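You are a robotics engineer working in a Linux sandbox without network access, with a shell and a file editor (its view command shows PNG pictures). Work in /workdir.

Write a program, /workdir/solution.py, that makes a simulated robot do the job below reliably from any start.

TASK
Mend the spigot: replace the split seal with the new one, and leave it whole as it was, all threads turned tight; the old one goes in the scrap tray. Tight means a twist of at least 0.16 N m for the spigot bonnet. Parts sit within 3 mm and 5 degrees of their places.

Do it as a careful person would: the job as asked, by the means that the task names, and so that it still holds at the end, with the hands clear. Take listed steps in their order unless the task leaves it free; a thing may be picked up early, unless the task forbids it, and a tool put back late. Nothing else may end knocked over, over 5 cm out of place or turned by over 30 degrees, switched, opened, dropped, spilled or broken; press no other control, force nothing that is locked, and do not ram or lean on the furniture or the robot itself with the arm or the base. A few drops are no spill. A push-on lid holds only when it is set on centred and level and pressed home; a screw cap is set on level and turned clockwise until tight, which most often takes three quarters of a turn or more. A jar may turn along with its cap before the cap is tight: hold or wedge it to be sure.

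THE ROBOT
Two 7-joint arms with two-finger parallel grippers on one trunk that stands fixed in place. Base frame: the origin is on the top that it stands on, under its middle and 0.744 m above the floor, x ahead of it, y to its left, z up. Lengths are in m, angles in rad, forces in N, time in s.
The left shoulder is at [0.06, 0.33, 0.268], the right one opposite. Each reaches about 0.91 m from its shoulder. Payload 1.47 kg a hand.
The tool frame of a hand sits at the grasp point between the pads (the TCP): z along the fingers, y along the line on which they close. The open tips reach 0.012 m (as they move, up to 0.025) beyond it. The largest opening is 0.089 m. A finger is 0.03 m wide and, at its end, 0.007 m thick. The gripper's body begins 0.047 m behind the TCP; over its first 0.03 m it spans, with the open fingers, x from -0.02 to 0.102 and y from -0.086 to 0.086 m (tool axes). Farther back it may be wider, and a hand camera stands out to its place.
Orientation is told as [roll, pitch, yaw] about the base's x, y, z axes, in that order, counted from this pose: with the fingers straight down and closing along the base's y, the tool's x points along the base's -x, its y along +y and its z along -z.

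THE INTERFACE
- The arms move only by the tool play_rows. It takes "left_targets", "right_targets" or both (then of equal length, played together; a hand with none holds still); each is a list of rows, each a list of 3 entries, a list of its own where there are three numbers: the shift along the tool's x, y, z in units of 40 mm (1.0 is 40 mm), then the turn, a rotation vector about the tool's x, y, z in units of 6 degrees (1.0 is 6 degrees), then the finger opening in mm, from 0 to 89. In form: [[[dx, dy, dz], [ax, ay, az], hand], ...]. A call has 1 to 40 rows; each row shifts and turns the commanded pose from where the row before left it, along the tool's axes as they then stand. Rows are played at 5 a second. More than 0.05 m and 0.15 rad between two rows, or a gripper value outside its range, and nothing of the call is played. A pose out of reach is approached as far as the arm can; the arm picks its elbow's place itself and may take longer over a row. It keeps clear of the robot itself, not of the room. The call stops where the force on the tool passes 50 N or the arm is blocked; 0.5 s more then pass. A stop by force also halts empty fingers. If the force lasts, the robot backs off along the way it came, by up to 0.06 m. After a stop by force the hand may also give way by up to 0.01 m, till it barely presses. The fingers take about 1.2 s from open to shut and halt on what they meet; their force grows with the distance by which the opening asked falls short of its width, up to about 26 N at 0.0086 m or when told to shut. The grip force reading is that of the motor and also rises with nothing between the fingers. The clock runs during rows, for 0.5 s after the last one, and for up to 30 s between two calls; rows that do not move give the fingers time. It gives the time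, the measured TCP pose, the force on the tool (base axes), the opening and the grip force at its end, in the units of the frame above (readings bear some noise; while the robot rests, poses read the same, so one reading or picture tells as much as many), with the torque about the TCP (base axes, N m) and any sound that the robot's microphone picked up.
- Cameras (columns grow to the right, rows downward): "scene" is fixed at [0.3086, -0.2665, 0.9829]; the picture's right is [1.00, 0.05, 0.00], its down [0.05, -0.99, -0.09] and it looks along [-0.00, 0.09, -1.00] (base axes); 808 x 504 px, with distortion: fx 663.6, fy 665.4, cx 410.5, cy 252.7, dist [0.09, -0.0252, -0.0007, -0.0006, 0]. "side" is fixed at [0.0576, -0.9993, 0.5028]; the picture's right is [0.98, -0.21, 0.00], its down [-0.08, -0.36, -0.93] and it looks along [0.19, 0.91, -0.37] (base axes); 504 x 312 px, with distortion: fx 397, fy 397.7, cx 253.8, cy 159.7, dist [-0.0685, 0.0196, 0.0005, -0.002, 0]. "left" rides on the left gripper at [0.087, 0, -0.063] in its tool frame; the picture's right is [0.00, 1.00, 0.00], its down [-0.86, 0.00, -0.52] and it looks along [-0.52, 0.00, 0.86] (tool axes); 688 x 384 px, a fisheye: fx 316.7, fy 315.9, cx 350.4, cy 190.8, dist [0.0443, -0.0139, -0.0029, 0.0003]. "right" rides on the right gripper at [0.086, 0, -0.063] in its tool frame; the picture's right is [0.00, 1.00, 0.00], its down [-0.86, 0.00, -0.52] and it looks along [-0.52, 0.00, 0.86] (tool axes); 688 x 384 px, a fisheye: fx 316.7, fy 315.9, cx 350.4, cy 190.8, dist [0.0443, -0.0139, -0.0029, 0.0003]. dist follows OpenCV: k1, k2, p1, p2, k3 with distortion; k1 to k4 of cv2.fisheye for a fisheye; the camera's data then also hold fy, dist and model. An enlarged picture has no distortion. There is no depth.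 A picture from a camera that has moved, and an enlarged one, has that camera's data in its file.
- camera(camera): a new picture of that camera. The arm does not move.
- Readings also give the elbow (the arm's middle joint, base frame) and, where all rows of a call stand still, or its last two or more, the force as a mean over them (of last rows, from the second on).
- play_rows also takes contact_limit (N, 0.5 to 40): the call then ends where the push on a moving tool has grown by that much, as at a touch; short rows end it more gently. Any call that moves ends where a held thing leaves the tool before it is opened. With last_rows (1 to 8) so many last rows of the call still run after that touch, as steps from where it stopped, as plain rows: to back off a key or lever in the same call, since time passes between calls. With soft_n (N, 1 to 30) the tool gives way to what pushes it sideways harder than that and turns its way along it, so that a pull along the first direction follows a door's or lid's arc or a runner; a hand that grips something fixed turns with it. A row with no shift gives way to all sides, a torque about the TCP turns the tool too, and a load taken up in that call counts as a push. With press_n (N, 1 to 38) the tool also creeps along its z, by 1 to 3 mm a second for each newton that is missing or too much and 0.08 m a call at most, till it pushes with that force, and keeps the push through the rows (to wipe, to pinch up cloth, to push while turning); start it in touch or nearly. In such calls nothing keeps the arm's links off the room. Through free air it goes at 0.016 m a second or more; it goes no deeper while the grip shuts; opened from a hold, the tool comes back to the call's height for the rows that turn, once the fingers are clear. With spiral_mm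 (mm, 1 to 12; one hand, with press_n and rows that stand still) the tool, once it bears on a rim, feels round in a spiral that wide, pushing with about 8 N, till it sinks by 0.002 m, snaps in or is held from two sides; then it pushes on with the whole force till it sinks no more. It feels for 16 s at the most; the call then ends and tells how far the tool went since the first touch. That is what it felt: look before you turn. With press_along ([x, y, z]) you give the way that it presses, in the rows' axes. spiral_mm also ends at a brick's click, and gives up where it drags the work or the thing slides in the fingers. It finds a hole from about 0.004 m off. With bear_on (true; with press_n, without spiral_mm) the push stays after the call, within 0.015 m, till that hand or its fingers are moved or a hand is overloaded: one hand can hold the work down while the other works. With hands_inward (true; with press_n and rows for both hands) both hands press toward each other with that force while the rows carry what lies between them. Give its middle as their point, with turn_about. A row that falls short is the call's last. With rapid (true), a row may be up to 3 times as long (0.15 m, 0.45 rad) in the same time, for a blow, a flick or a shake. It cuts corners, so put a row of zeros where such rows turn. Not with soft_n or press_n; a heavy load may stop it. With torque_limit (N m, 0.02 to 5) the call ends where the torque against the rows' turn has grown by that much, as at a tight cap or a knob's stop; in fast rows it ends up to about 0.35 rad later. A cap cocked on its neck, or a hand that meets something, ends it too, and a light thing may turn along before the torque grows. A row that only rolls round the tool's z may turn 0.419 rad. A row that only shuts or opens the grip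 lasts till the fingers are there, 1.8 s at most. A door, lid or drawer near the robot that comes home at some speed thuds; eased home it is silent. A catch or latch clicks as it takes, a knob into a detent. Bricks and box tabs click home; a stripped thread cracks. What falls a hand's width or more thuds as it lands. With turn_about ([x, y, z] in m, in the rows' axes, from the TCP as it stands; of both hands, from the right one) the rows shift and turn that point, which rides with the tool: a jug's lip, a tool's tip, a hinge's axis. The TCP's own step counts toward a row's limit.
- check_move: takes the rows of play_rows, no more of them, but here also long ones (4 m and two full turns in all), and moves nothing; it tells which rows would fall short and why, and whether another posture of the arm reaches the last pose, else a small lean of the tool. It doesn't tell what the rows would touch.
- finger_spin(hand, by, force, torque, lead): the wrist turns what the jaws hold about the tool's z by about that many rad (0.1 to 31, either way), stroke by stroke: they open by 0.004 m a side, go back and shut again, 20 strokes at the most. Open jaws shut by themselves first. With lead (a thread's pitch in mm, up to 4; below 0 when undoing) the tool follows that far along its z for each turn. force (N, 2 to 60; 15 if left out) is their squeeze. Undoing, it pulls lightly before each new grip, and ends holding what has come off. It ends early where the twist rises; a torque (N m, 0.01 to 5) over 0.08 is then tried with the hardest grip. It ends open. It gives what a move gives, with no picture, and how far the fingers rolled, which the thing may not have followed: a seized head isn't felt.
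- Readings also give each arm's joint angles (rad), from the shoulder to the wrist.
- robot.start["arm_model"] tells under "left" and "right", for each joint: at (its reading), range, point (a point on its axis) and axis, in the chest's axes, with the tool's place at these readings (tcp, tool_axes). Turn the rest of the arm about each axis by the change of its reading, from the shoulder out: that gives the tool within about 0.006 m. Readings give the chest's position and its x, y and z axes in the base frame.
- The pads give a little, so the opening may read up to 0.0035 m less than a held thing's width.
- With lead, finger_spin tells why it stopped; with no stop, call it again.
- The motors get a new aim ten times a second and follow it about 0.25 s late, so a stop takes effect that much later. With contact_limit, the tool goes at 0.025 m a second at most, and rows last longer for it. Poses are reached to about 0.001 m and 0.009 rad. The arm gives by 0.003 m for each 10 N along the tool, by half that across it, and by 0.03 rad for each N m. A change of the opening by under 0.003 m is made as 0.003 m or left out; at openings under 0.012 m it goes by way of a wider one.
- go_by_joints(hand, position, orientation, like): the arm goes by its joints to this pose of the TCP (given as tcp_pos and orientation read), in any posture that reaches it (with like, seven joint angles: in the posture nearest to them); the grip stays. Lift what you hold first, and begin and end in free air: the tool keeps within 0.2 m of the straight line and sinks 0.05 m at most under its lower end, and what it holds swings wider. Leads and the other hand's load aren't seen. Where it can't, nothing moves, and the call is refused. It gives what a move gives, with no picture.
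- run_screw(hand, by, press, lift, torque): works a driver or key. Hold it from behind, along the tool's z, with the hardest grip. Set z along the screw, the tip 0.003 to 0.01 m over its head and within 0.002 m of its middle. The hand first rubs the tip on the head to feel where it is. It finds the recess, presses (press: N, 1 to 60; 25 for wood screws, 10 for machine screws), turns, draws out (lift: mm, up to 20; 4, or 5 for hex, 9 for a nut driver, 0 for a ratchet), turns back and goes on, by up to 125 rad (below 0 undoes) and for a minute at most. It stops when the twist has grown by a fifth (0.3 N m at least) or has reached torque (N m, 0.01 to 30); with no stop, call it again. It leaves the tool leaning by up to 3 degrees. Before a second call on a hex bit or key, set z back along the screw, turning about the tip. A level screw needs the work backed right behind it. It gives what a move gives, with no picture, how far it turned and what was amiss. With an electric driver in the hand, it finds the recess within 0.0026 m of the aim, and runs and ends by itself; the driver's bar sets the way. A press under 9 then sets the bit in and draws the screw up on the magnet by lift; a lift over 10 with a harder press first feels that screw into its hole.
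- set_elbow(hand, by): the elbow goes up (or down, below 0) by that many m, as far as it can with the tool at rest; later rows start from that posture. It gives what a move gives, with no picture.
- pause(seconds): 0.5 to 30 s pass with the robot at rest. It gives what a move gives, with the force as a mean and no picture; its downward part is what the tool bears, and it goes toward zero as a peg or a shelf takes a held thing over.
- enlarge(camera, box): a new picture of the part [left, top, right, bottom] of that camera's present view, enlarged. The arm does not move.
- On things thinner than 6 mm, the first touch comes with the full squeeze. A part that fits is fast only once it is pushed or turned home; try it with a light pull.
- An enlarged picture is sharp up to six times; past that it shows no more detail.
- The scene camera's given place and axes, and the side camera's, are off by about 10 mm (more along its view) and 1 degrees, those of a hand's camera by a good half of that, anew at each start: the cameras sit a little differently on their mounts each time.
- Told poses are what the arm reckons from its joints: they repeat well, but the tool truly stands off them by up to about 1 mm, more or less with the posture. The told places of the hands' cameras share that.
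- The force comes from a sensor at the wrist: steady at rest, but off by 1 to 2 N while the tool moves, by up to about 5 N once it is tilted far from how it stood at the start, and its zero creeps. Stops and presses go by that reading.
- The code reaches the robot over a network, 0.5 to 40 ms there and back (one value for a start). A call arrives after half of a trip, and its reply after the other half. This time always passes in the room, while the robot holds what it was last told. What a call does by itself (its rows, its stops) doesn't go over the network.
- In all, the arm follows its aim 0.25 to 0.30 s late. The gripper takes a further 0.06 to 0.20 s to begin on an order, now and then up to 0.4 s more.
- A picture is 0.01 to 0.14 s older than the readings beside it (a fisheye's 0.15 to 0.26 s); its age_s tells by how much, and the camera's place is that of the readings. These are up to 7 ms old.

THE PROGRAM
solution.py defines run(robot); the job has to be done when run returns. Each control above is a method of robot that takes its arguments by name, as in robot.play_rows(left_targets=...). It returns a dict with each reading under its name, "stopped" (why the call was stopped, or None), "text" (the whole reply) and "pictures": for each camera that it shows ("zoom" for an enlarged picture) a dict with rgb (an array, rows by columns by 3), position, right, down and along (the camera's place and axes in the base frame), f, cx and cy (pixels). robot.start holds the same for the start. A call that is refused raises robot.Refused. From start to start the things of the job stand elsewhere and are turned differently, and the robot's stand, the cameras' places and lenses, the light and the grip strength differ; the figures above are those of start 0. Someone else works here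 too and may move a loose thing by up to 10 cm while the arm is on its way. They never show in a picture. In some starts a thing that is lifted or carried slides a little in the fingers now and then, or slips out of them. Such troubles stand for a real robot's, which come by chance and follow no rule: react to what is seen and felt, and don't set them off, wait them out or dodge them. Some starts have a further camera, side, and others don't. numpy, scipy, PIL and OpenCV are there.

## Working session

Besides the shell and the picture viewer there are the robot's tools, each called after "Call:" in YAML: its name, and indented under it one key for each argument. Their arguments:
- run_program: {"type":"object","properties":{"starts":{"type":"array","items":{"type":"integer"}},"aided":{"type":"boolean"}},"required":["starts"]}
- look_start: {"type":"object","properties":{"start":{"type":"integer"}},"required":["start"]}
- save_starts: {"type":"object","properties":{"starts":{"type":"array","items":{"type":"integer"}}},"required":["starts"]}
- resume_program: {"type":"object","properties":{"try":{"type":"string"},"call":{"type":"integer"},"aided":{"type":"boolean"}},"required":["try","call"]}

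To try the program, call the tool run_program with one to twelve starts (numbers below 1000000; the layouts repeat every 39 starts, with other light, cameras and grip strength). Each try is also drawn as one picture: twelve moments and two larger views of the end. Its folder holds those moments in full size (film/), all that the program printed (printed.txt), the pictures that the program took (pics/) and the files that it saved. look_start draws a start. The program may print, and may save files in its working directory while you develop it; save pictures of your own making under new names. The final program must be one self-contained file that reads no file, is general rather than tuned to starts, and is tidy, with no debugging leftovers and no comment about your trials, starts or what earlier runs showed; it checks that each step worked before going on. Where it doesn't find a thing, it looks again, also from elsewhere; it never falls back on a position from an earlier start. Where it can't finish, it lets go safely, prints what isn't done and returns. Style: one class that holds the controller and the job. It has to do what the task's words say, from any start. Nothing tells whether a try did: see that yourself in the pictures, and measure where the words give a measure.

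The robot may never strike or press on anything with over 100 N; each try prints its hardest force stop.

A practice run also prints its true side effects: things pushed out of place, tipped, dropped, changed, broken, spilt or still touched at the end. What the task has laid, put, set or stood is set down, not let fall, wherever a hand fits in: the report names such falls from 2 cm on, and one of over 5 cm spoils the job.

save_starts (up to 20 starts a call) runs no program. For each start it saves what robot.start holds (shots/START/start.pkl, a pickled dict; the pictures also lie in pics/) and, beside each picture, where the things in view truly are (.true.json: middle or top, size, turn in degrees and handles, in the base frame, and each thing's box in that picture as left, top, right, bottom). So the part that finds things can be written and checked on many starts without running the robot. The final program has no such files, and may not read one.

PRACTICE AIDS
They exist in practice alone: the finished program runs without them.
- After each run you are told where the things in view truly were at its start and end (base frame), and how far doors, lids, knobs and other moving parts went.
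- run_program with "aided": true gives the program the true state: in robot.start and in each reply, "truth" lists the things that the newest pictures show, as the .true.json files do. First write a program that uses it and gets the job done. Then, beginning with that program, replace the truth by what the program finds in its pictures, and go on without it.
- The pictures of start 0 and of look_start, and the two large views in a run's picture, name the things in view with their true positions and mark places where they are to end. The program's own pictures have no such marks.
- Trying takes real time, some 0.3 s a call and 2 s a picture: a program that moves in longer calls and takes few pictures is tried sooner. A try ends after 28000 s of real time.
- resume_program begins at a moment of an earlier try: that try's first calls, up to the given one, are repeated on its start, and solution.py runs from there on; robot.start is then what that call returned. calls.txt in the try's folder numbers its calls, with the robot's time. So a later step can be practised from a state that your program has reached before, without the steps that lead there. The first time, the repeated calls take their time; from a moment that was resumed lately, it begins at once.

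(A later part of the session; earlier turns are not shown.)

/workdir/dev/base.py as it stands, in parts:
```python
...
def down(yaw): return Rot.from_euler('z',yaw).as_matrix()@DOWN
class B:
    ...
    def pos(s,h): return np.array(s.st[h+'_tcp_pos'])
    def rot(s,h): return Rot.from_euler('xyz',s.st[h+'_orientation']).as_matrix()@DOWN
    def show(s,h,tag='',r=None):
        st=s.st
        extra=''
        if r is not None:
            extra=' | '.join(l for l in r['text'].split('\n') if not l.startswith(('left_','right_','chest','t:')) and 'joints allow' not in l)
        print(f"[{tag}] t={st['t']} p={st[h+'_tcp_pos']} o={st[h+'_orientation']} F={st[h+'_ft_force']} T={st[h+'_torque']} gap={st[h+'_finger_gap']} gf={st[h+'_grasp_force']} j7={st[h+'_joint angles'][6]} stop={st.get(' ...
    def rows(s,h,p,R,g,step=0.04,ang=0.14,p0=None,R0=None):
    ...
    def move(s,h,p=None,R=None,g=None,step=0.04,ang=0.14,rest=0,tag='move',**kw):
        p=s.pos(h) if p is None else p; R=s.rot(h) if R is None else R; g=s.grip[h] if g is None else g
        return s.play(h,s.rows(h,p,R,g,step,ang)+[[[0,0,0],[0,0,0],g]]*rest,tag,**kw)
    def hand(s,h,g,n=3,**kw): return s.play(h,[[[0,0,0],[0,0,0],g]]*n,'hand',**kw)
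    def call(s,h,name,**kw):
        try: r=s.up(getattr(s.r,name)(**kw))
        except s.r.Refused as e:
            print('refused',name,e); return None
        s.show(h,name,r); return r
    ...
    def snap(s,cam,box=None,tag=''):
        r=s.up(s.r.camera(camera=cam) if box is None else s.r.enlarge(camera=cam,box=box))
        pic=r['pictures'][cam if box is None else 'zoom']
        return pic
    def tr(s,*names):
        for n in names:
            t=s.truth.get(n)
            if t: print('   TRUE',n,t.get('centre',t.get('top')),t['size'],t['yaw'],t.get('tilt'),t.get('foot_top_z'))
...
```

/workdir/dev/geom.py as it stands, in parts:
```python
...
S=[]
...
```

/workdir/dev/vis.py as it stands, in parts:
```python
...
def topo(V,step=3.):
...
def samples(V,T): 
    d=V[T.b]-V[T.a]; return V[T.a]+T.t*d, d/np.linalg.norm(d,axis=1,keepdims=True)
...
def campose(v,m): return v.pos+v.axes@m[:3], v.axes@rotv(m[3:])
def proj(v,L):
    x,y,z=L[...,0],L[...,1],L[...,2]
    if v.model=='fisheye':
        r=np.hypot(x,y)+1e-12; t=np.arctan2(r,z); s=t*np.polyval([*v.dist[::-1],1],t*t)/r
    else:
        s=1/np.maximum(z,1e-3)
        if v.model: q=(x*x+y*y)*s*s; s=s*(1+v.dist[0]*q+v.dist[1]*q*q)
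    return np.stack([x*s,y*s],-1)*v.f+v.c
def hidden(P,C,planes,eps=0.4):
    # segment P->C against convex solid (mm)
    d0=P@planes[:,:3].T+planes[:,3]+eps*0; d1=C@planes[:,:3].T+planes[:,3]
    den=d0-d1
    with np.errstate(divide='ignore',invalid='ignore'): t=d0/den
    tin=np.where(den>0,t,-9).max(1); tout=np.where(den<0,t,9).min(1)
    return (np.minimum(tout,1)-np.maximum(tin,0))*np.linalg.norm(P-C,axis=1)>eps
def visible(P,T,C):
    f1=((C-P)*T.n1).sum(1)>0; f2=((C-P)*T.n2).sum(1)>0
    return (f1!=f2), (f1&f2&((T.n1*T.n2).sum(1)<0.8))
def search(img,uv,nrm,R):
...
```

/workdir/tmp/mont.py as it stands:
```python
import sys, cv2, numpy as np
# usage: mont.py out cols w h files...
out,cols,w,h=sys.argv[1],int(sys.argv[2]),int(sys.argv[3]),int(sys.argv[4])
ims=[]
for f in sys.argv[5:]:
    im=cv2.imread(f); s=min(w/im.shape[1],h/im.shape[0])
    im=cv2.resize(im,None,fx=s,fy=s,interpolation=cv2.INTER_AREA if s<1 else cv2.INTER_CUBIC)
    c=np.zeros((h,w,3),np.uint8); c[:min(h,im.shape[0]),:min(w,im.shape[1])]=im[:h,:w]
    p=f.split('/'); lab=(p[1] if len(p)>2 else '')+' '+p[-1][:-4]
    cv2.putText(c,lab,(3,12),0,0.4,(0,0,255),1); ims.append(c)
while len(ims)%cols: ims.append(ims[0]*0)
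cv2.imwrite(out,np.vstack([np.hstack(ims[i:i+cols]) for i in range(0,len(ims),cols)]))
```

View /workdir/tmp/g22.png

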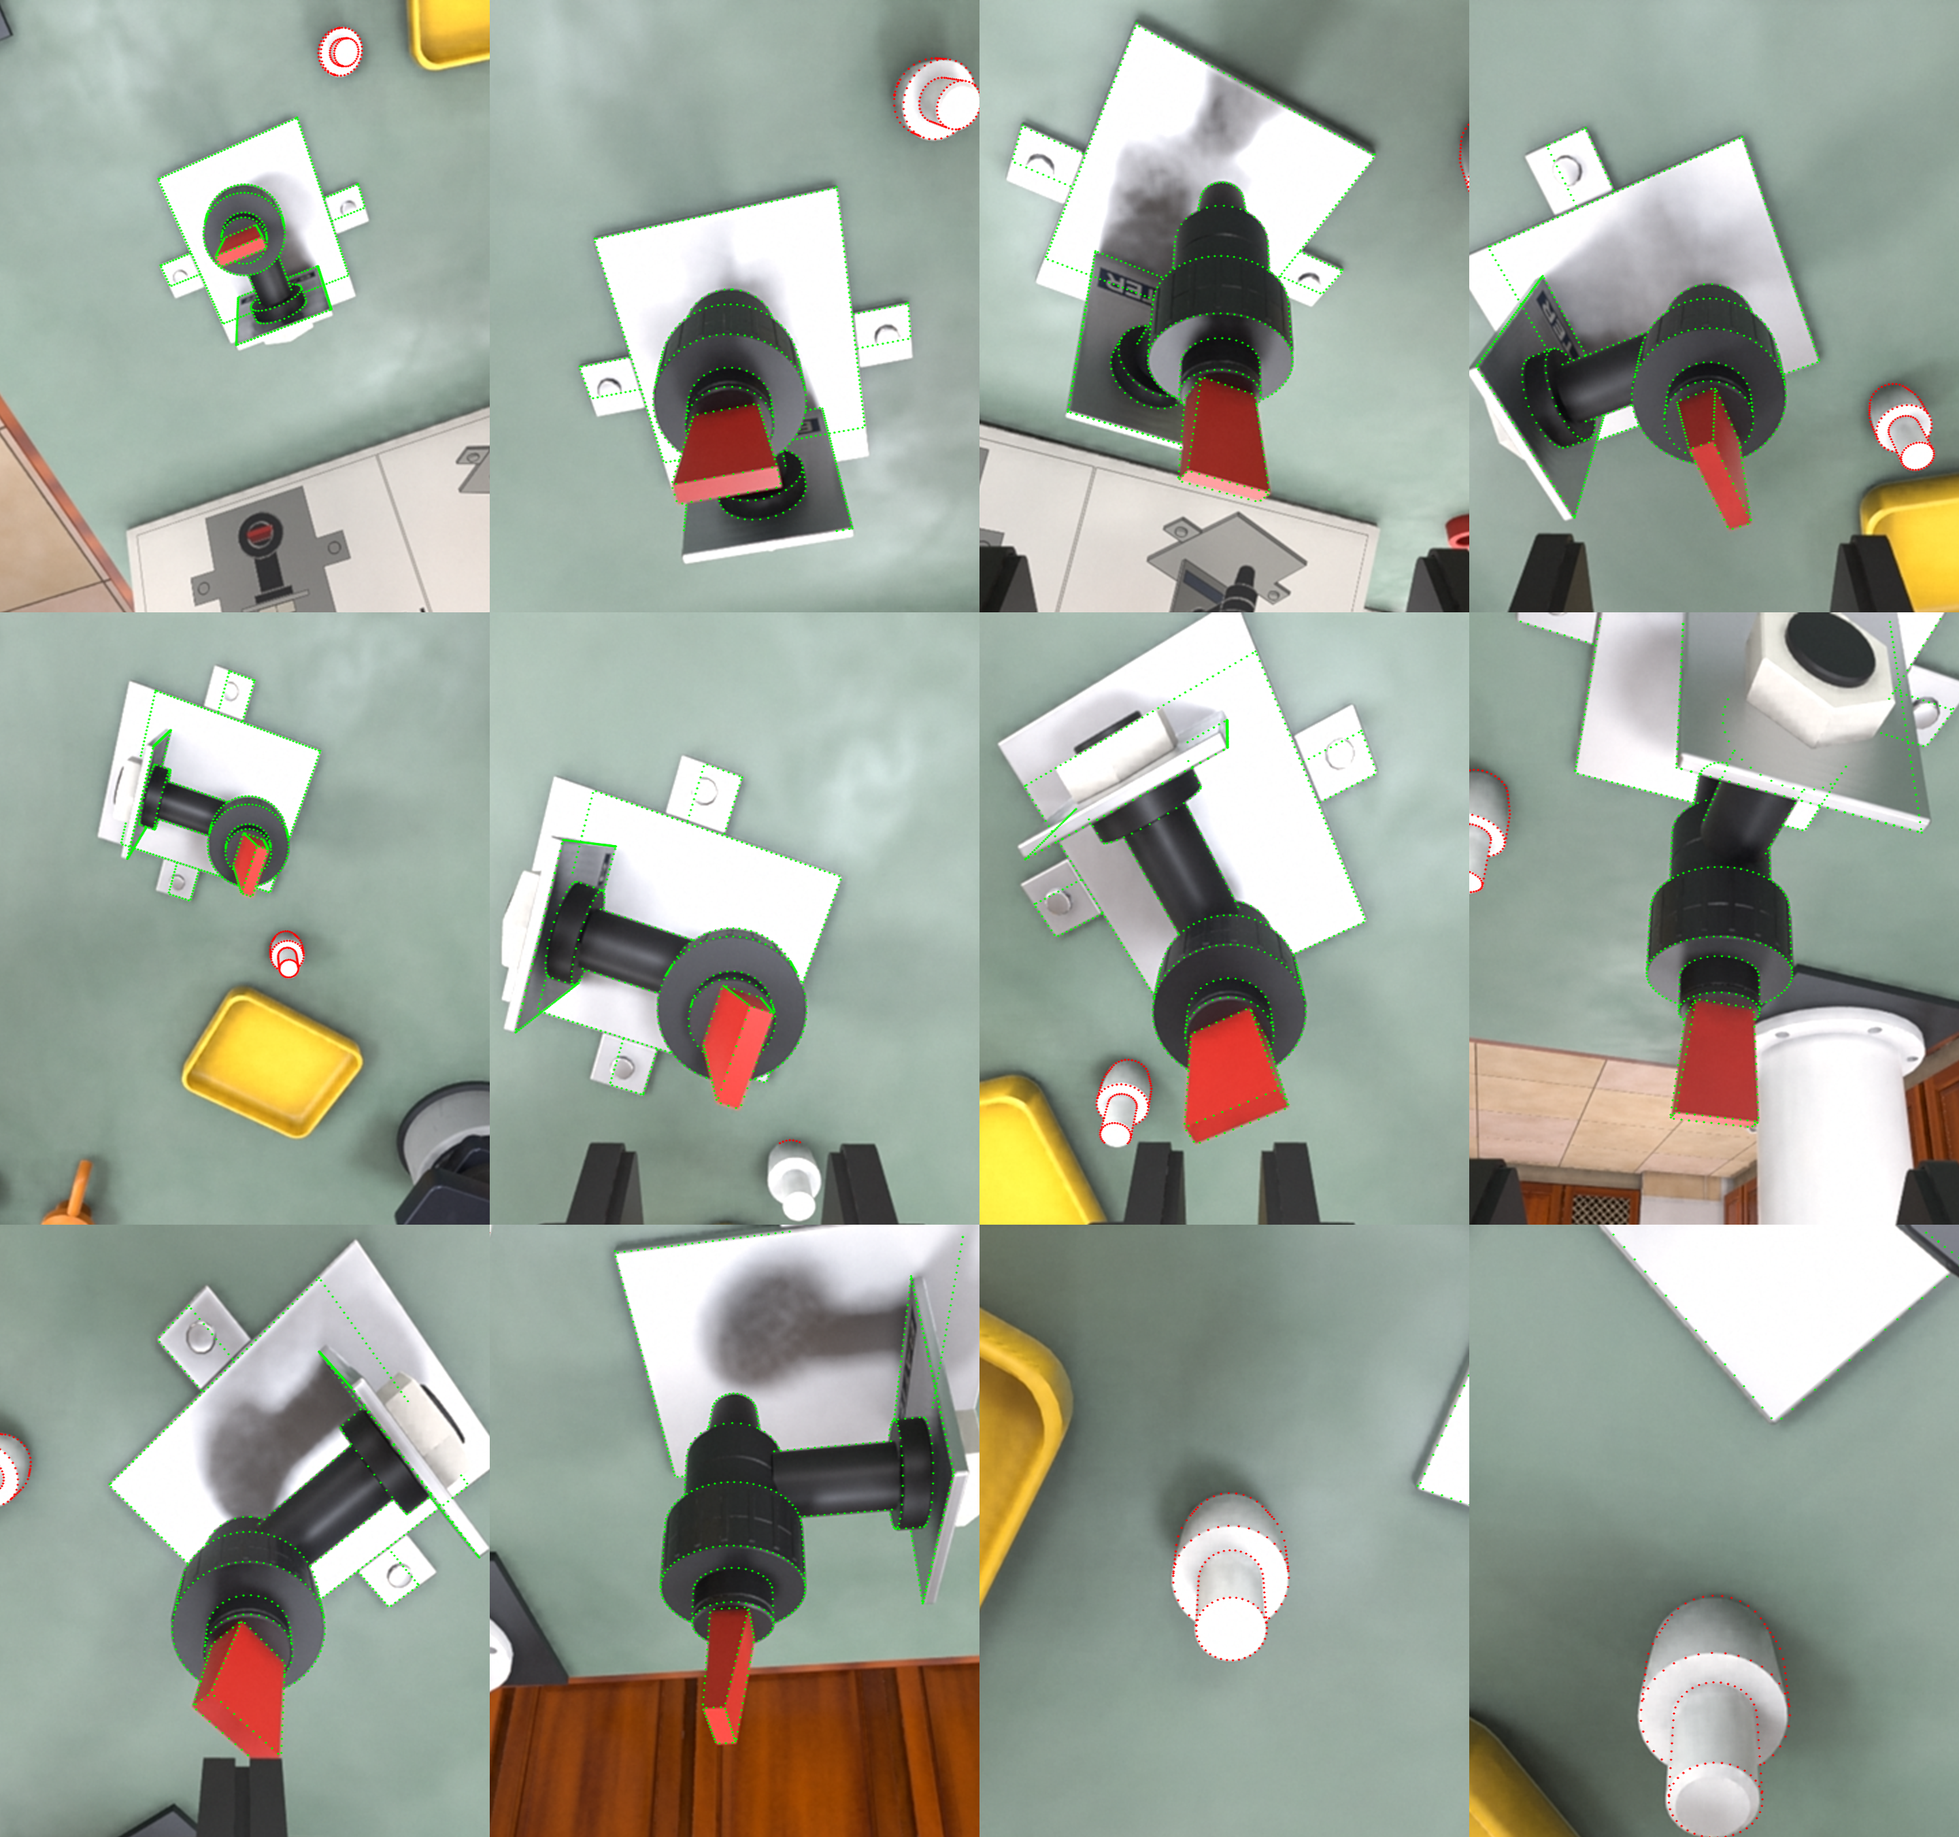

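```bash
cd /workdir && python - <<'E'
import json
G=json.load(open('dev/G.json')); G.update(px1=85,ex1=40,bx1=59,bx0=56,qz0=14); json.dump(G,open('dev/G.json','w'))
E
python dev/geom.py "[8,6,4,3,3,2,2]"
python - <<'E'
import pickle,numpy as np,cv2
def g(im): return (255*(im/255.)**0.5).astype(np.uint8)
D=pickle.load(open(f'runs/013_start32/data.pkl','rb'))
Z=[d for d in D if d['box']]
a=cv2.resize(g(Z[11]['pic']['rgb'][388:688,100:600]),None,fx=3,fy=3,interpolation=cv2.INTER_CUBIC)
b=cv2.resize(g(Z[5]['pic']['rgb'][350:650,100:600]),None,fx=3,fy=3,interpolation=cv2.INTER_CUBIC)
cv2.imwrite('tmp/a.png',np.vstack([a,b])[...,::-1])
E
```

```text
8 24468 med 0.44 0.38
6 24397 med 0.36 0.36
4 24181 med 0.35 0.34
3 24035 med 0.33 0.33
3 24089 med 0.33 0.33
2 23723 med 0.32 0.32
2 23748 med 0.32 0.32
2 23741 med 0.32 0.32
{'px0': -29.6, 'px1': 84.6, 'py': 44.4, 'pz': 4.1, 'ex0': 18.3, 'ex1': 41.6, 'ey': 66.4, 'ez': 3.0, 'bx0': 56.2, 'bx1': 59.6, 'by': 27.6, 'bz': 83.8, 'fr': 15.6, 'fx0': 48.1, 'pr': 9.8, 'pzc': 56.3, 'br': 14.8, 'bz0': 44.7, 'nr0': 7.3, 'nr1': 10.1, 'nz0': 22.4, 'rr': 20.0, 'rz0': 73.1, 'rz1': 94.6, 'sr': 10.9, 'sz1': 105.3, 'lx0': 5.0, 'lx1': 2.6, 'ly0': 8.0, 'ly1': 11.0, 'lz': 134.7, 'lo0': 0.1, 'lo1': -2.9, 'qr0': 9.3, 'qz0': 18.6, 'qr': 10.9, 'qz1': 22.5, 'tr': 6.1, 'tz': 42.3}
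22 [-1.8  1.6  9.3  0.6  4.4 -8.3 -0.2 -0.9 -0.6  1.7 -0.6 -1.1]
32 [-2.7  5.6 -6.5  6.9  2.1  2.1 -0.4  0.2 -0.3  6.5 -0.1 -0.4]
11 [-2.7 -2.7  1.2  4.9 -0.4 -5.5 -0.5  0.7 -0.6  6.5  0.3 -0. ]
```

View /workdir/tmp/a.png

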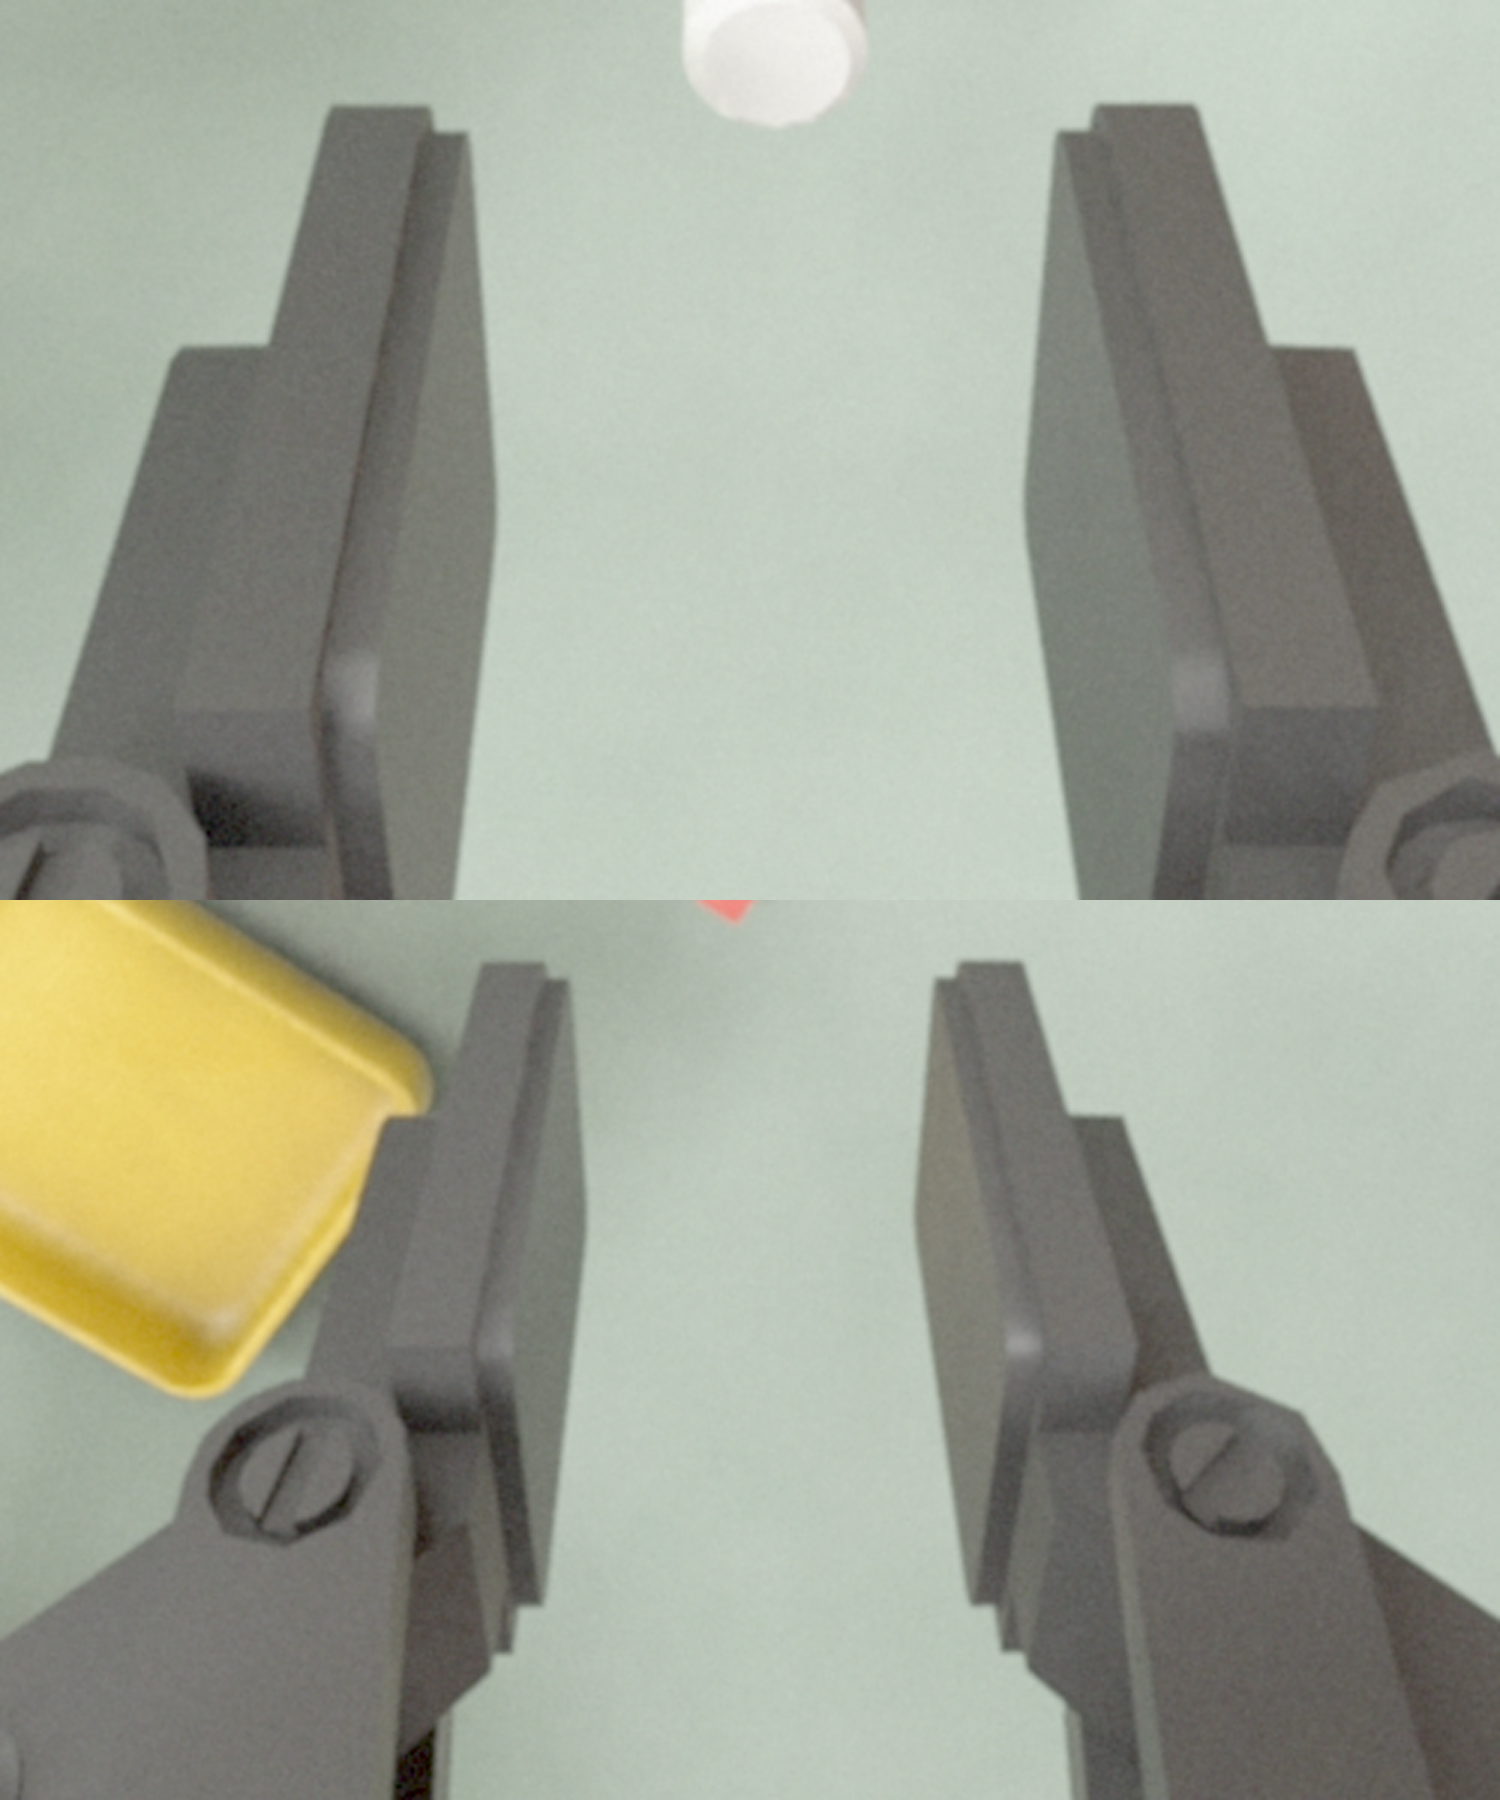

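```bash
cd /workdir && cat > dev/e1.py <<'E'
def run(robot):
    b=B(robot); M=robot.start['arm_model']
    c=np.array(b.truth['spigot bonnet']['centre']); Z=b.truth['new seal']['foot_top_z'][0]
    h='right'
    base=np.array([0.06,-0.33]); az=np.arctan2(*(c[:2]-base)[::-1])
    D=[]
    def shot(tag,boxes):
        b.call(h,'pause',seconds=0.5)
        for box in boxes:
            pic=b.snap(h,box)
            D.append(dict(tag=tag,pic=pic,p=b.pos(h),R=b.rot(h),gap=b.st[h+'_finger_gap'],box=box,truth=dict(b.truth),h=h))
    q=np.array(b.truth['new seal']['centre'])
    R0=down(az+np.pi); R=R0@Rot.from_euler('y',-40,degrees=True).as_matrix()
    b.move(h,np.r_[q[:2],0.25],down(az+np.pi/2),60); b.move(h,np.r_[q[:2],0.25],R0,60)
    b.move(h,q-R[:,2]*0.075,R,60,rest=2); shot('seal',[[280,120,420,260]])
    b.move(h,np.r_[q[:2],0.2],R0,60); b.move(h,np.r_[c[:2],0.2],R0,60); b.move(h,np.r_[c[:2],Z+0.098],R0,60,rest=2)
    shot('at bonnet',[[220,100,480,360]])
    b.call(h,'finger_spin',hand=h,by=-25,force=20,torque=0.6,lead=-2)
    b.hand(h,0); shot('held bonnet',[[220,100,480,360]])
    b.move(h,b.pos(h)+[0,0,0.05],step=0.01); shot('held bonnet',[[220,100,480,360]])
    P=np.array([c[0]-0.12,c[1]-0.05,Z+0.025])
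    b.move(h,np.r_[P[:2],0.18],R0); b.move(h,P+[0,0,0.01],R0); b.move(h,P-[0,0,0.005],R0,contact_limit=4); b.hand(h,60)
    b.move(h,np.r_[P[:2],0.13],R0); shot('parked',[None,[220,60,480,320]])
    b.move(h,np.r_[P[:2],0.2],R0); b.move(h,np.r_[c[:2],0.2],R0)
    t=np.r_[c[:2],Z+0.09]
    b.move(h,t-R[:,2]*0.075,R,60,rest=2); shot('old',[[260,100,440,280]])
    b.move(h,t+[0,0,0.06],R0,40,rest=2); shot('old',[None,[220,60,480,320]])
    b.move(h,np.r_[c[:2],Z+0.112],R0,40,rest=2); b.hand(h,0); shot('old held',[[220,100,480,360]])
    for i in range(14): b.move(h,np.r_[c[:2],Z+0.114+0.002*i],R0,rest=2,tag='pull')
    b.move(h,np.r_[c[:2],Z+0.16],R0,rest=2); shot('old held',[None,[220,100,480,360]])
    T=np.array(b.truth['scrap tray'].get('centre',b.truth['scrap tray'].get('top')))
    b.move(h,np.r_[T[:2],0.16],R0); shot('old held',[None,[220,100,480,360]]); b.move(h,np.r_[T[:2],Z+0.07],R0); b.move(h,np.r_[T[:2],Z+0.05],R0,contact_limit=3); b.hand(h,40)
    b.move(h,np.r_[T[:2],0.11],R0); shot('old tray',[None,[220,60,480,320]])
    b.move(h,np.r_[T[:2],0.2],R0); b.move(h,np.r_[c[:2],0.2],R0)
    b.move(h,t-R[:,2]*0.075,R,60,rest=2); shot('empty',[[260,100,440,280]])
    R2=R0@Rot.from_euler('y',30,degrees=True).as_matrix()
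    b.move(h,t-R2[:,2]*0.075,R2,60,rest=2); shot('empty',[[260,100,440,280]])
    b.move(h,t+[0,0,0.06],R0,40,rest=2); shot('empty',[None,[220,60,480,320]])
    b.move(h,np.r_[c[:2],0.2],R0); b.move(h,np.r_[q[:2],0.2],R0); b.snap(h); q=np.array(b.truth['new seal']['centre'])
    b.move(h,np.r_[q[:2],0.1],R0,40); b.move(h,np.r_[q[:2],Z+0.054],R0,40,rest=2); b.hand(h,0); shot('new held',[[220,100,480,360]])
    b.move(h,np.r_[q[:2],0.16],R0); b.move(h,np.r_[c[:2],0.16],R0); b.move(h,np.r_[c[:2],Z+0.145],R0,rest=2); shot('new held',[None,[220,100,480,360]])
    for i in range(19):
        b.move(h,np.r_[c[:2],Z+0.142-0.002*i],R0,rest=2,tag='push')
        if b.st[h+'_ft_force'][2]>22: break
    shot('new in',[[220,100,480,360]]); b.tr('new seal')
    b.hand(h,40); b.move(h,t+[0,0,0.06],R0,40,rest=2); shot('new in',[None,[220,60,480,320]]); b.tr('new seal')
    pickle.dump(D,open('data.pkl','wb'))
E
cat dev/base.py dev/e1.py > solution.py; sed -i 's/print(f"\[{tag}\]/open("log.txt","a").write("\\n"+f"[{tag}]/' solution.py; grep -n 'log.txt' solution.py | cut -c1-120
```

```text
22:        open("log.txt","a").write("\n"+f"[{tag}] t={st['t']} p={st[h+'_tcp_pos']} o={st[h+'_orientation']} F={st[h+'_
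```

Call:
run_program:
  starts: [32]
  aided: true

```text
start 32: the program ran to its end; ended at 177 s after 102 calls; force stops 4, the hardest at 67 N; side effects: none; picture: runs/014_start32/film.png
truly, at the start (base frame, m): new seal middle [0.558, -0.582, 0.019], turned -75.0 degrees; spigot bonnet middle [0.441, -0.46, 0.101], turned -52.0 degrees; scrap tray top [0.395, -0.304, 0.001], turned 125.0 degrees; pump plunger middle [0.396, -0.017, 0.049], turned -52.0 degrees; leaflet middle [0.475, 0.205, 0.13], turned -52.0 degrees; portion ring middle [0.394, -0.127, 0.004], turned -52.0 degrees; collar nut middle [0.321, -0.083, 0.009], turned -52.0 degrees; syrup server middle [0.248, 0.026, 0.047], turned -52.0 degrees; scrap tray middle [0.395, -0.304, 0.008], turned -55.0 degrees; leaflet middle [0.63, -0.257, 0.13], turned -52.0 degrees; pump head middle [0.255, -0.16, 0.012], turned 38.0 degrees; pump cylinder middle [0.23, 0.177, 0.048], turned -52.0 degrees; valve ball middle [0.162, -0.068, 0.01], turned -52.0 degrees; ball rest middle [0.15, -0.052, 0.001], turned -52.0 degrees; valve ball middle [0.138, -0.036, 0.01], turned -52.0 degrees
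truly, at the end (base frame, m): new seal middle [0.416, -0.517, 0.008], turned -11.0 degrees; spigot bonnet middle [0.441, -0.46, 0.106], turned 70.0 degrees; scrap tray top [0.395, -0.304, 0.001], turned 125.0 degrees; scrap tray middle [0.395, -0.304, 0.008], turned -55.0 degrees; leaflet middle [0.63, -0.257, 0.13], turned -52.0 degrees; pump plunger middle [0.396, -0.017, 0.049], turned -52.0 degrees; leaflet middle [0.475, 0.205, 0.13], turned -52.0 degrees; portion ring middle [0.394, -0.127, 0.004], turned -52.0 degrees; collar nut middle [0.321, -0.083, 0.009], turned -52.0 degrees; syrup server middle [0.248, 0.026, 0.047], turned -52.0 degrees; pump head middle [0.255, -0.16, 0.012], turned 38.0 degrees; pump cylinder middle [0.23, 0.177, 0.048], turned -52.0 degrees; valve ball middle [0.162, -0.068, 0.01], turned -52.0 degrees; ball rest middle [0.15, -0.052, 0.001], turned -52.0 degrees; valve ball middle [0.138, -0.036, 0.01], turned -52.0 degrees
   TRUE new seal [0.455, -0.465, 0.131] [0.022, 0.022, 0.043] -79.0 31 [0.105, 0.158]
   TRUE new seal [0.416, -0.517, 0.008] [0.022, 0.022, 0.043] -11.0 86 [-0.008, 0.025]
```

```bash
cd /workdir && cut -c1-520 runs/014_start32/log.txt | head -22
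```

```text
[move] t=3.2 p=[0.5574, -0.582, 0.2499] o=[0.0, -0.004, 1.243] F=[0.0, -0.2, 0.0] T=[0.03, 0.0, -0.01] gap=0.06 gf=0.0 j7=1.51 stop=None 
[move] t=6.9 p=[0.5578, -0.5824, 0.2494] o=[0.0, 0.002, 2.812] F=[0.1, 0.1, 0.0] T=[-0.01, 0.02, -0.01] gap=0.06 gf=0.1 j7=-0.007 stop=None 
[move] t=8.8 p=[0.5889, -0.5926, 0.1275] o=[0.0, -0.491, 2.81] F=[0.2, 0.4, -0.1] T=[-0.05, 0.03, 0.05] gap=0.06 gf=0.0 j7=-0.028 stop=None right hand out of reach, approached as far as the arm can: row 5 (row 5: the arm is stretched; short by 0.024 m and 0.087 rad)
[pause] t=9.9 p=[0.589, -0.5926, 0.1278] o=[0.0, -0.489, 2.81] F=[0.1, 0.4, -0.2] T=[-0.04, 0.02, 0.04] gap=0.06 gf=0.1 j7=-0.028 stop=None 
[move] t=11.4 p=[0.5578, -0.5812, 0.1997] o=[0.005, 0.002, 2.813] F=[-0.1, -0.2, -0.5] T=[0.02, -0.01, -0.01] gap=0.06 gf=0.0 j7=0.044 stop=None 
[move] t=13.1 p=[0.4405, -0.4609, 0.2011] o=[0.0, -0.002, 2.814] F=[0.0, -0.1, -0.1] T=[0.01, -0.01, 0.0] gap=0.06 gf=0.1 j7=-0.161 stop=None 
[move] t=14.7 p=[0.4412, -0.4597, 0.0951] o=[-0.002, -0.003, 2.815] F=[0.1, 0.2, 0.0] T=[-0.03, 0.01, 0.0] gap=0.06 gf=0.1 j7=0.0 stop=None 
[pause] t=15.7 p=[0.4413, -0.4598, 0.0952] o=[0.0, -0.003, 2.815] F=[0.1, 0.2, 0.0] T=[-0.02, 0.01, 0.0] gap=0.06 gf=0.2 j7=0.0 stop=None 
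[finger_spin] t=84.6 p=[0.4406, -0.4597, 0.0999] o=[0.0, -0.007, -0.846] F=[0.1, -0.1, -0.4] T=[0.0, 0.01, 0.0] gap=0.06 gf=0.1 j7=-2.621 stop=None fingers rolled: -15.184 | strokes: 6
[hand] t=86.3 p=[0.4406, -0.4597, 0.0999] o=[0.0, -0.007, -0.846] F=[0.1, 0.0, -0.2] T=[0.01, 0.01, -0.01] gap=0.0401 gf=27.7 j7=-2.621 stop=None 
[pause] t=87.3 p=[0.4406, -0.4597, 0.0999] o=[0.0, -0.007, -0.846] F=[0.1, -0.1, -0.1] T=[0.02, 0.01, -0.01] gap=0.0401 gf=27.9 j7=-2.621 stop=None 
[move] t=88.9 p=[0.4396, -0.457, 0.1395] o=[-0.005, 0.0, -0.843] F=[9.0, 2.3, -21.4] T=[-0.11, -0.02, 0.02] gap=0.0084 gf=27.7 j7=-2.623 stop=None 
[pause] t=90.0 p=[0.4396, -0.457, 0.1395] o=[-0.005, 0.0, -0.843] F=[9.6, 2.2, -21.5] T=[-0.08, 0.0, 0.02] gap=0.0084 gf=27.6 j7=-2.625 stop=None 
[move] t=91.2 p=[0.4402, -0.455, 0.1491] o=[0.023, -0.005, -1.117] F=[-1.8, 3.1, 5.6] T=[-0.02, 0.18, -0.05] gap=0.0072 gf=27.5 j7=-2.368 stop=stopped in row 4 (right hand): the force on the tool passed its limit at 65 N (the readings are from after the stop); the commanded pose is now the measured one stops so far: 1, the hardest at 65 N | stopped in row 4 (right hand): the force on the tool passed its limit at 65 N (the readings are from after the stop); the commanded pose is now the measured one
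[move] t=92.7 p=[0.4407, -0.4613, 0.1445] o=[0.079, -0.009, -1.592] F=[6.4, -8.9, -7.0] T=[0.04, 0.32, -0.04] gap=0.0089 gf=27.3 j7=-1.92 stop=stopped in row 5 (right hand): the force on the tool passed its limit at 60 N (the readings are from after the stop); the commanded pose is now the measured one stops so far: 2, the hardest at 65 N | stopped in row 5 (right hand): the force on the tool passed its limit at 60 N (the readings are from after the stop); the commanded pose is now the measured one
[move] t=93.8 p=[0.4409, -0.4614, 0.1446] o=[0.066, -0.007, -1.623] F=[1.7, -0.1, -0.6] T=[0.02, 0.37, -0.03] gap=0.0089 gf=28.5 j7=-1.881 stop=stopped in row 1 (right hand): the force on the tool changed by as much as was asked; the commanded pose now lies on the row's line, as far along as the tool got stops so far: 2, the hardest at 65 N | stopped in row 1 (right hand): the force on the tool changed by as much as was asked; the commanded pose now lies on the row's line, as far along as the tool got
[hand] t=95.7 p=[0.4407, -0.4613, 0.1444] o=[0.075, -0.009, -1.623] F=[0.1, 0.1, -0.1] T=[-0.03, 0.01, -0.02] gap=0.06 gf=0.0 j7=-1.883 stop=None stops so far: 2, the hardest at 65 N
[move] t=99.1 p=[0.3205, -0.5104, 0.1298] o=[-0.002, 0.002, 2.812] F=[0.3, 0.1, -0.1] T=[-0.02, 0.04, -0.01] gap=0.06 gf=0.1 j7=-0.347 stop=None stops so far: 2, the hardest at 65 N
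[pause] t=100.1 p=[0.3209, -0.5103, 0.1301] o=[0.0, 0.003, 2.816] F=[0.3, 0.2, 0.0] T=[-0.02, 0.04, -0.01] gap=0.06 gf=0.0 j7=-0.349 stop=None stops so far: 2, the hardest at 65 N
[move] t=101.1 p=[0.3217, -0.5099, 0.2004] o=[0.0, -0.003, 2.812] F=[0.6, 0.3, -0.4] T=[-0.04, 0.08, -0.02] gap=0.06 gf=0.1 j7=-0.34 stop=None stops so far: 2, the hardest at 65 N
[move] t=102.5 p=[0.4414, -0.4598, 0.1992] o=[0.0, -0.007, 2.81] F=[-0.1, 0.0, 0.0] T=[0.0, -0.03, -0.01] gap=0.06 gf=0.1 j7=-0.056 stop=None stops so far: 2, the hardest at 65 N
```

```bash
cd /workdir && cat > dev/fing.py <<'E'
import sys; sys.path.insert(0,'dev')
from geom import *
F=dict(px=15,py0=0,py1=2,pz1=-1,pxb=-15,fx=16,fy1=7,fz1=0,bx=9,by1=12,bz1=-12)
def tip(gap): return np.sqrt(55**2-(gap/2-9)**2)-30
def fingers(F,gap):
    g=NS(**F); t=tip(gap); out=[]
    for s in(-1,1):
        for x0,x1,y0,y1,z0,z1 in[(g.pxb,g.px,g.py0,g.py1,-36,g.pz1),(-16,g.fx,g.py1,g.fy1,-37,g.fz1),(-9,g.bx,g.fy1,g.by1,-36,g.bz1)]:
            out.append(box(x0,x1,s*(gap/2+y0),s*(gap/2+y1),t+z0,t+z1))
    return out
off=np.zeros((3,3))
def fstep(R,free,draw=False,offs=False):
    obs=[]
    for si,st in enumerate(S):
        ims=[]
        for v in st.vs:
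            c,A=campose(v,st.x[:6]); C=(c-v.p)@v.R*1000; Vs=fingers(F,v.gap*1000); TT=[topo(V,1.) for V in Vs]; idx=[];o=0
            for k,(V,T) in enumerate(zip(Vs,TT)):
                P,_=samples(V,T); ok,_=visible(P,T,C); ok&=P[:,2]>tip(v.gap*1000)-28
                for k2,T2 in enumerate(TT):
                    if k2!=k: ok&=~hidden(P+(P-C),C,T2.planes)
                idx.append(np.flatnonzero(ok)+o); o+=len(P)
            idx=np.concatenate(idx); SM=[samples(V,T) for V,T in zip(Vs,TT)]
            P=np.vstack([a for a,b in SM])[idx]+off[si]; Tn=np.vstack([b for a,b in SM])[idx]
            f=lambda P:proj(v,(P@v.R.T/1000+v.p-c)@A)
            uv=f(P); d=f(P+.1*Tn)-uv; d/=np.linalg.norm(d,axis=1,keepdims=True); n=np.c_[-d[:,1],d[:,0]]
            e,g=search(v.img,uv,n,R); ok=(g>15)&(uv>4).all(1)&(uv<684).all(1)
            obs.append((si,v,TT,idx[ok],(uv+n*e[:,None])[ok],n[ok]))
            if draw:
                im=v.rgb.copy()
                for u in uv: cv2.circle(im,tuple(np.round(u*8).astype(int)),6,(255,0,0),-1,cv2.LINE_AA,3)
                ims.append(im[350:])
        if draw: cv2.imwrite(f'tmp/g{st.s}.png',np.vstack([np.hstack(ims[i:i+3]) for i in(0,3,6,9)])[...,::-1])
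    def res(F,off,split=False):
        out=[]
        for si,v,TT,idx,tg,n in obs:
            c,A=campose(v,S[si].x[:6]); P=np.vstack([samples(V,T)[0] for V,T in zip(fingers(F,v.gap*1000),TT)])[idx]+off[si]
            out.append(((proj(v,(P@v.R.T/1000+v.p-c)@A)-tg)*n).sum(1))
        return out if split else np.concatenate(out)
    r=res(F,off); J=[(res({**F,k:F[k]+.01},off)-r)/.01 for k in free]
    if offs: J+=[(res(F,off+np.eye(9)[j].reshape(3,3)*.01)-r)/.01 for j in range(9)]
    J=np.array(J).T; d=np.zeros(J.shape[1])
    for it in range(8):
        e=r+J@d; w=1/(1+(e/max(0.7,R/5))**2)**2 if it else 1+0*e
        d=-np.linalg.solve(J.T@(J*w[:,None])+np.eye(len(d))*3,J.T@(w*r))
    for k,dd in zip(free,d): F[k]+=dd
    if offs: off[:]+=d[len(free):].reshape(3,3)
    print(R,len(r),np.median(abs(r)).round(2),np.median(abs(r+J@d)).round(2))
    if draw:
        r=res(F,off,True); Js=[res(F,off+np.eye(3)[j]*.01,True) for j in range(3)]
        for i,o in enumerate(obs):
            J=np.array([(Js[j][i]-r[i])/.01 for j in range(3)]).T
            print(o[0],o[1].gap,len(J),(-np.linalg.lstsq(J,r[i],rcond=None)[0]).round(2))
for R in(14,12,8,6,4,3,3): fstep(R,list(F))
print({k:round(v,2) for k,v in F.items()})
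for R in(3,3): fstep(R,[],offs=True)
print(off.round(2)); fstep(3,[],True,True)
E
python dev/fing.py; python tmp/mont.py tmp/a.png 1 688 688 $(ls runs/014_start32/pics/*zoom.png | head -1)
```

```text
14 6506 1.27 0.82
12 6596 0.81 0.79
8 7011 0.84 0.81
6 7310 0.79 0.75
4 7106 0.72 0.72
3 6778 0.66 0.67
3 6737 0.66 0.66
{'px': np.float64(12.67), 'py0': np.float64(0.11), 'py1': np.float64(0.59), 'pz1': np.float64(-0.65), 'pxb': np.float64(-14.96), 'fx': np.float64(15.77), 'fy1': np.float64(6.97), 'fz1': np.float64(-2.12), 'bx': np.float64(7.87), 'by1': np.float64(13.92), 'bz1': np.float64(-11.28)}
3 6736 0.66 0.56
3 6738 0.56 0.56
[[-0.29  0.11  0.46]
 [ 0.21  0.06 -0.28]
 [-0.02  0.06 -0.14]]
3 6732 0.56 0.56
0 0.0889 206 [ 0.23 -0.16 -0.27]
0 0.0889 224 [0.18 0.09 0.04]
0 0.0601 197 [-0.11  0.07  0.2 ]
0 0.0402 208 [-0.36 -0.11  0.59]
0 0.0889 202 [-0.02 -0.01 -0.11]
0 0.03 199 [ 0.49 -0.16 -0.39]
0 0.0121 201 [ 0.31 -0.25 -0.43]
0 0.0601 188 [-0.02  0.09 -0.14]
0 0.0 58 [-0.54  0.28  0.4 ]
0 0.0889 191 [ 0.08 -0.06 -0.04]
0 0.0296 160 [-0.34 -0.07 -0.11]
0 0.0296 176 [-0.06  0.01 -0.1 ]
1 0.0888 244 [ 0.16  0.05 -0.1 ]
1 0.0888 235 [-0.24 -0.2  -0.26]
1 0.06 194 [ 0.21 -0.53  0.23]
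1 0.0401 201 [-0.16  0.01  0.53]
1 0.0888 221 [-0.12 -0.11 -0.36]
1 0.0295 195 [ 0.09 -0.04 -0.07]
1 0.0115 212 [ 0.2  -0.06  0.09]
1 0.0595 180 [ 0.11  0.12 -0.22]
1 0.0 27 [ 0.51  0.14 -0.72]
1 0.0883 182 [ 0.05  0.1  -0.16]
1 0.0305 195 [-0.27  0.15  0.34]
1 0.0305 195 [-0.26 -0.05  0.49]
2 0.0888 231 [ 0.14  0.   -0.13]
2 0.0888 225 [ 0.02  0.06 -0.06]
2 0.0601 204 [-0.11  0.09  0.5 ]
2 0.0399 205 [-0.13 -0.05  0.06]
2 0.0888 201 [0.06 0.37 0.03]
2 0.0297 206 [ 0.39 -0.01 -0.21]
2 0.0116 202 [ 0.39 -0.25 -0.34]
2 0.0601 181 [-0.42  0.03  0.29]
2 0.0 34 [-0.45 -0.05  0.49]
2 0.0884 205 [-0.01 -0.2  -0.16]
2 0.03 172 [ 0.17  0.14 -0.12]
2 0.03 175 [-0.13 -0.   -0.23]
```

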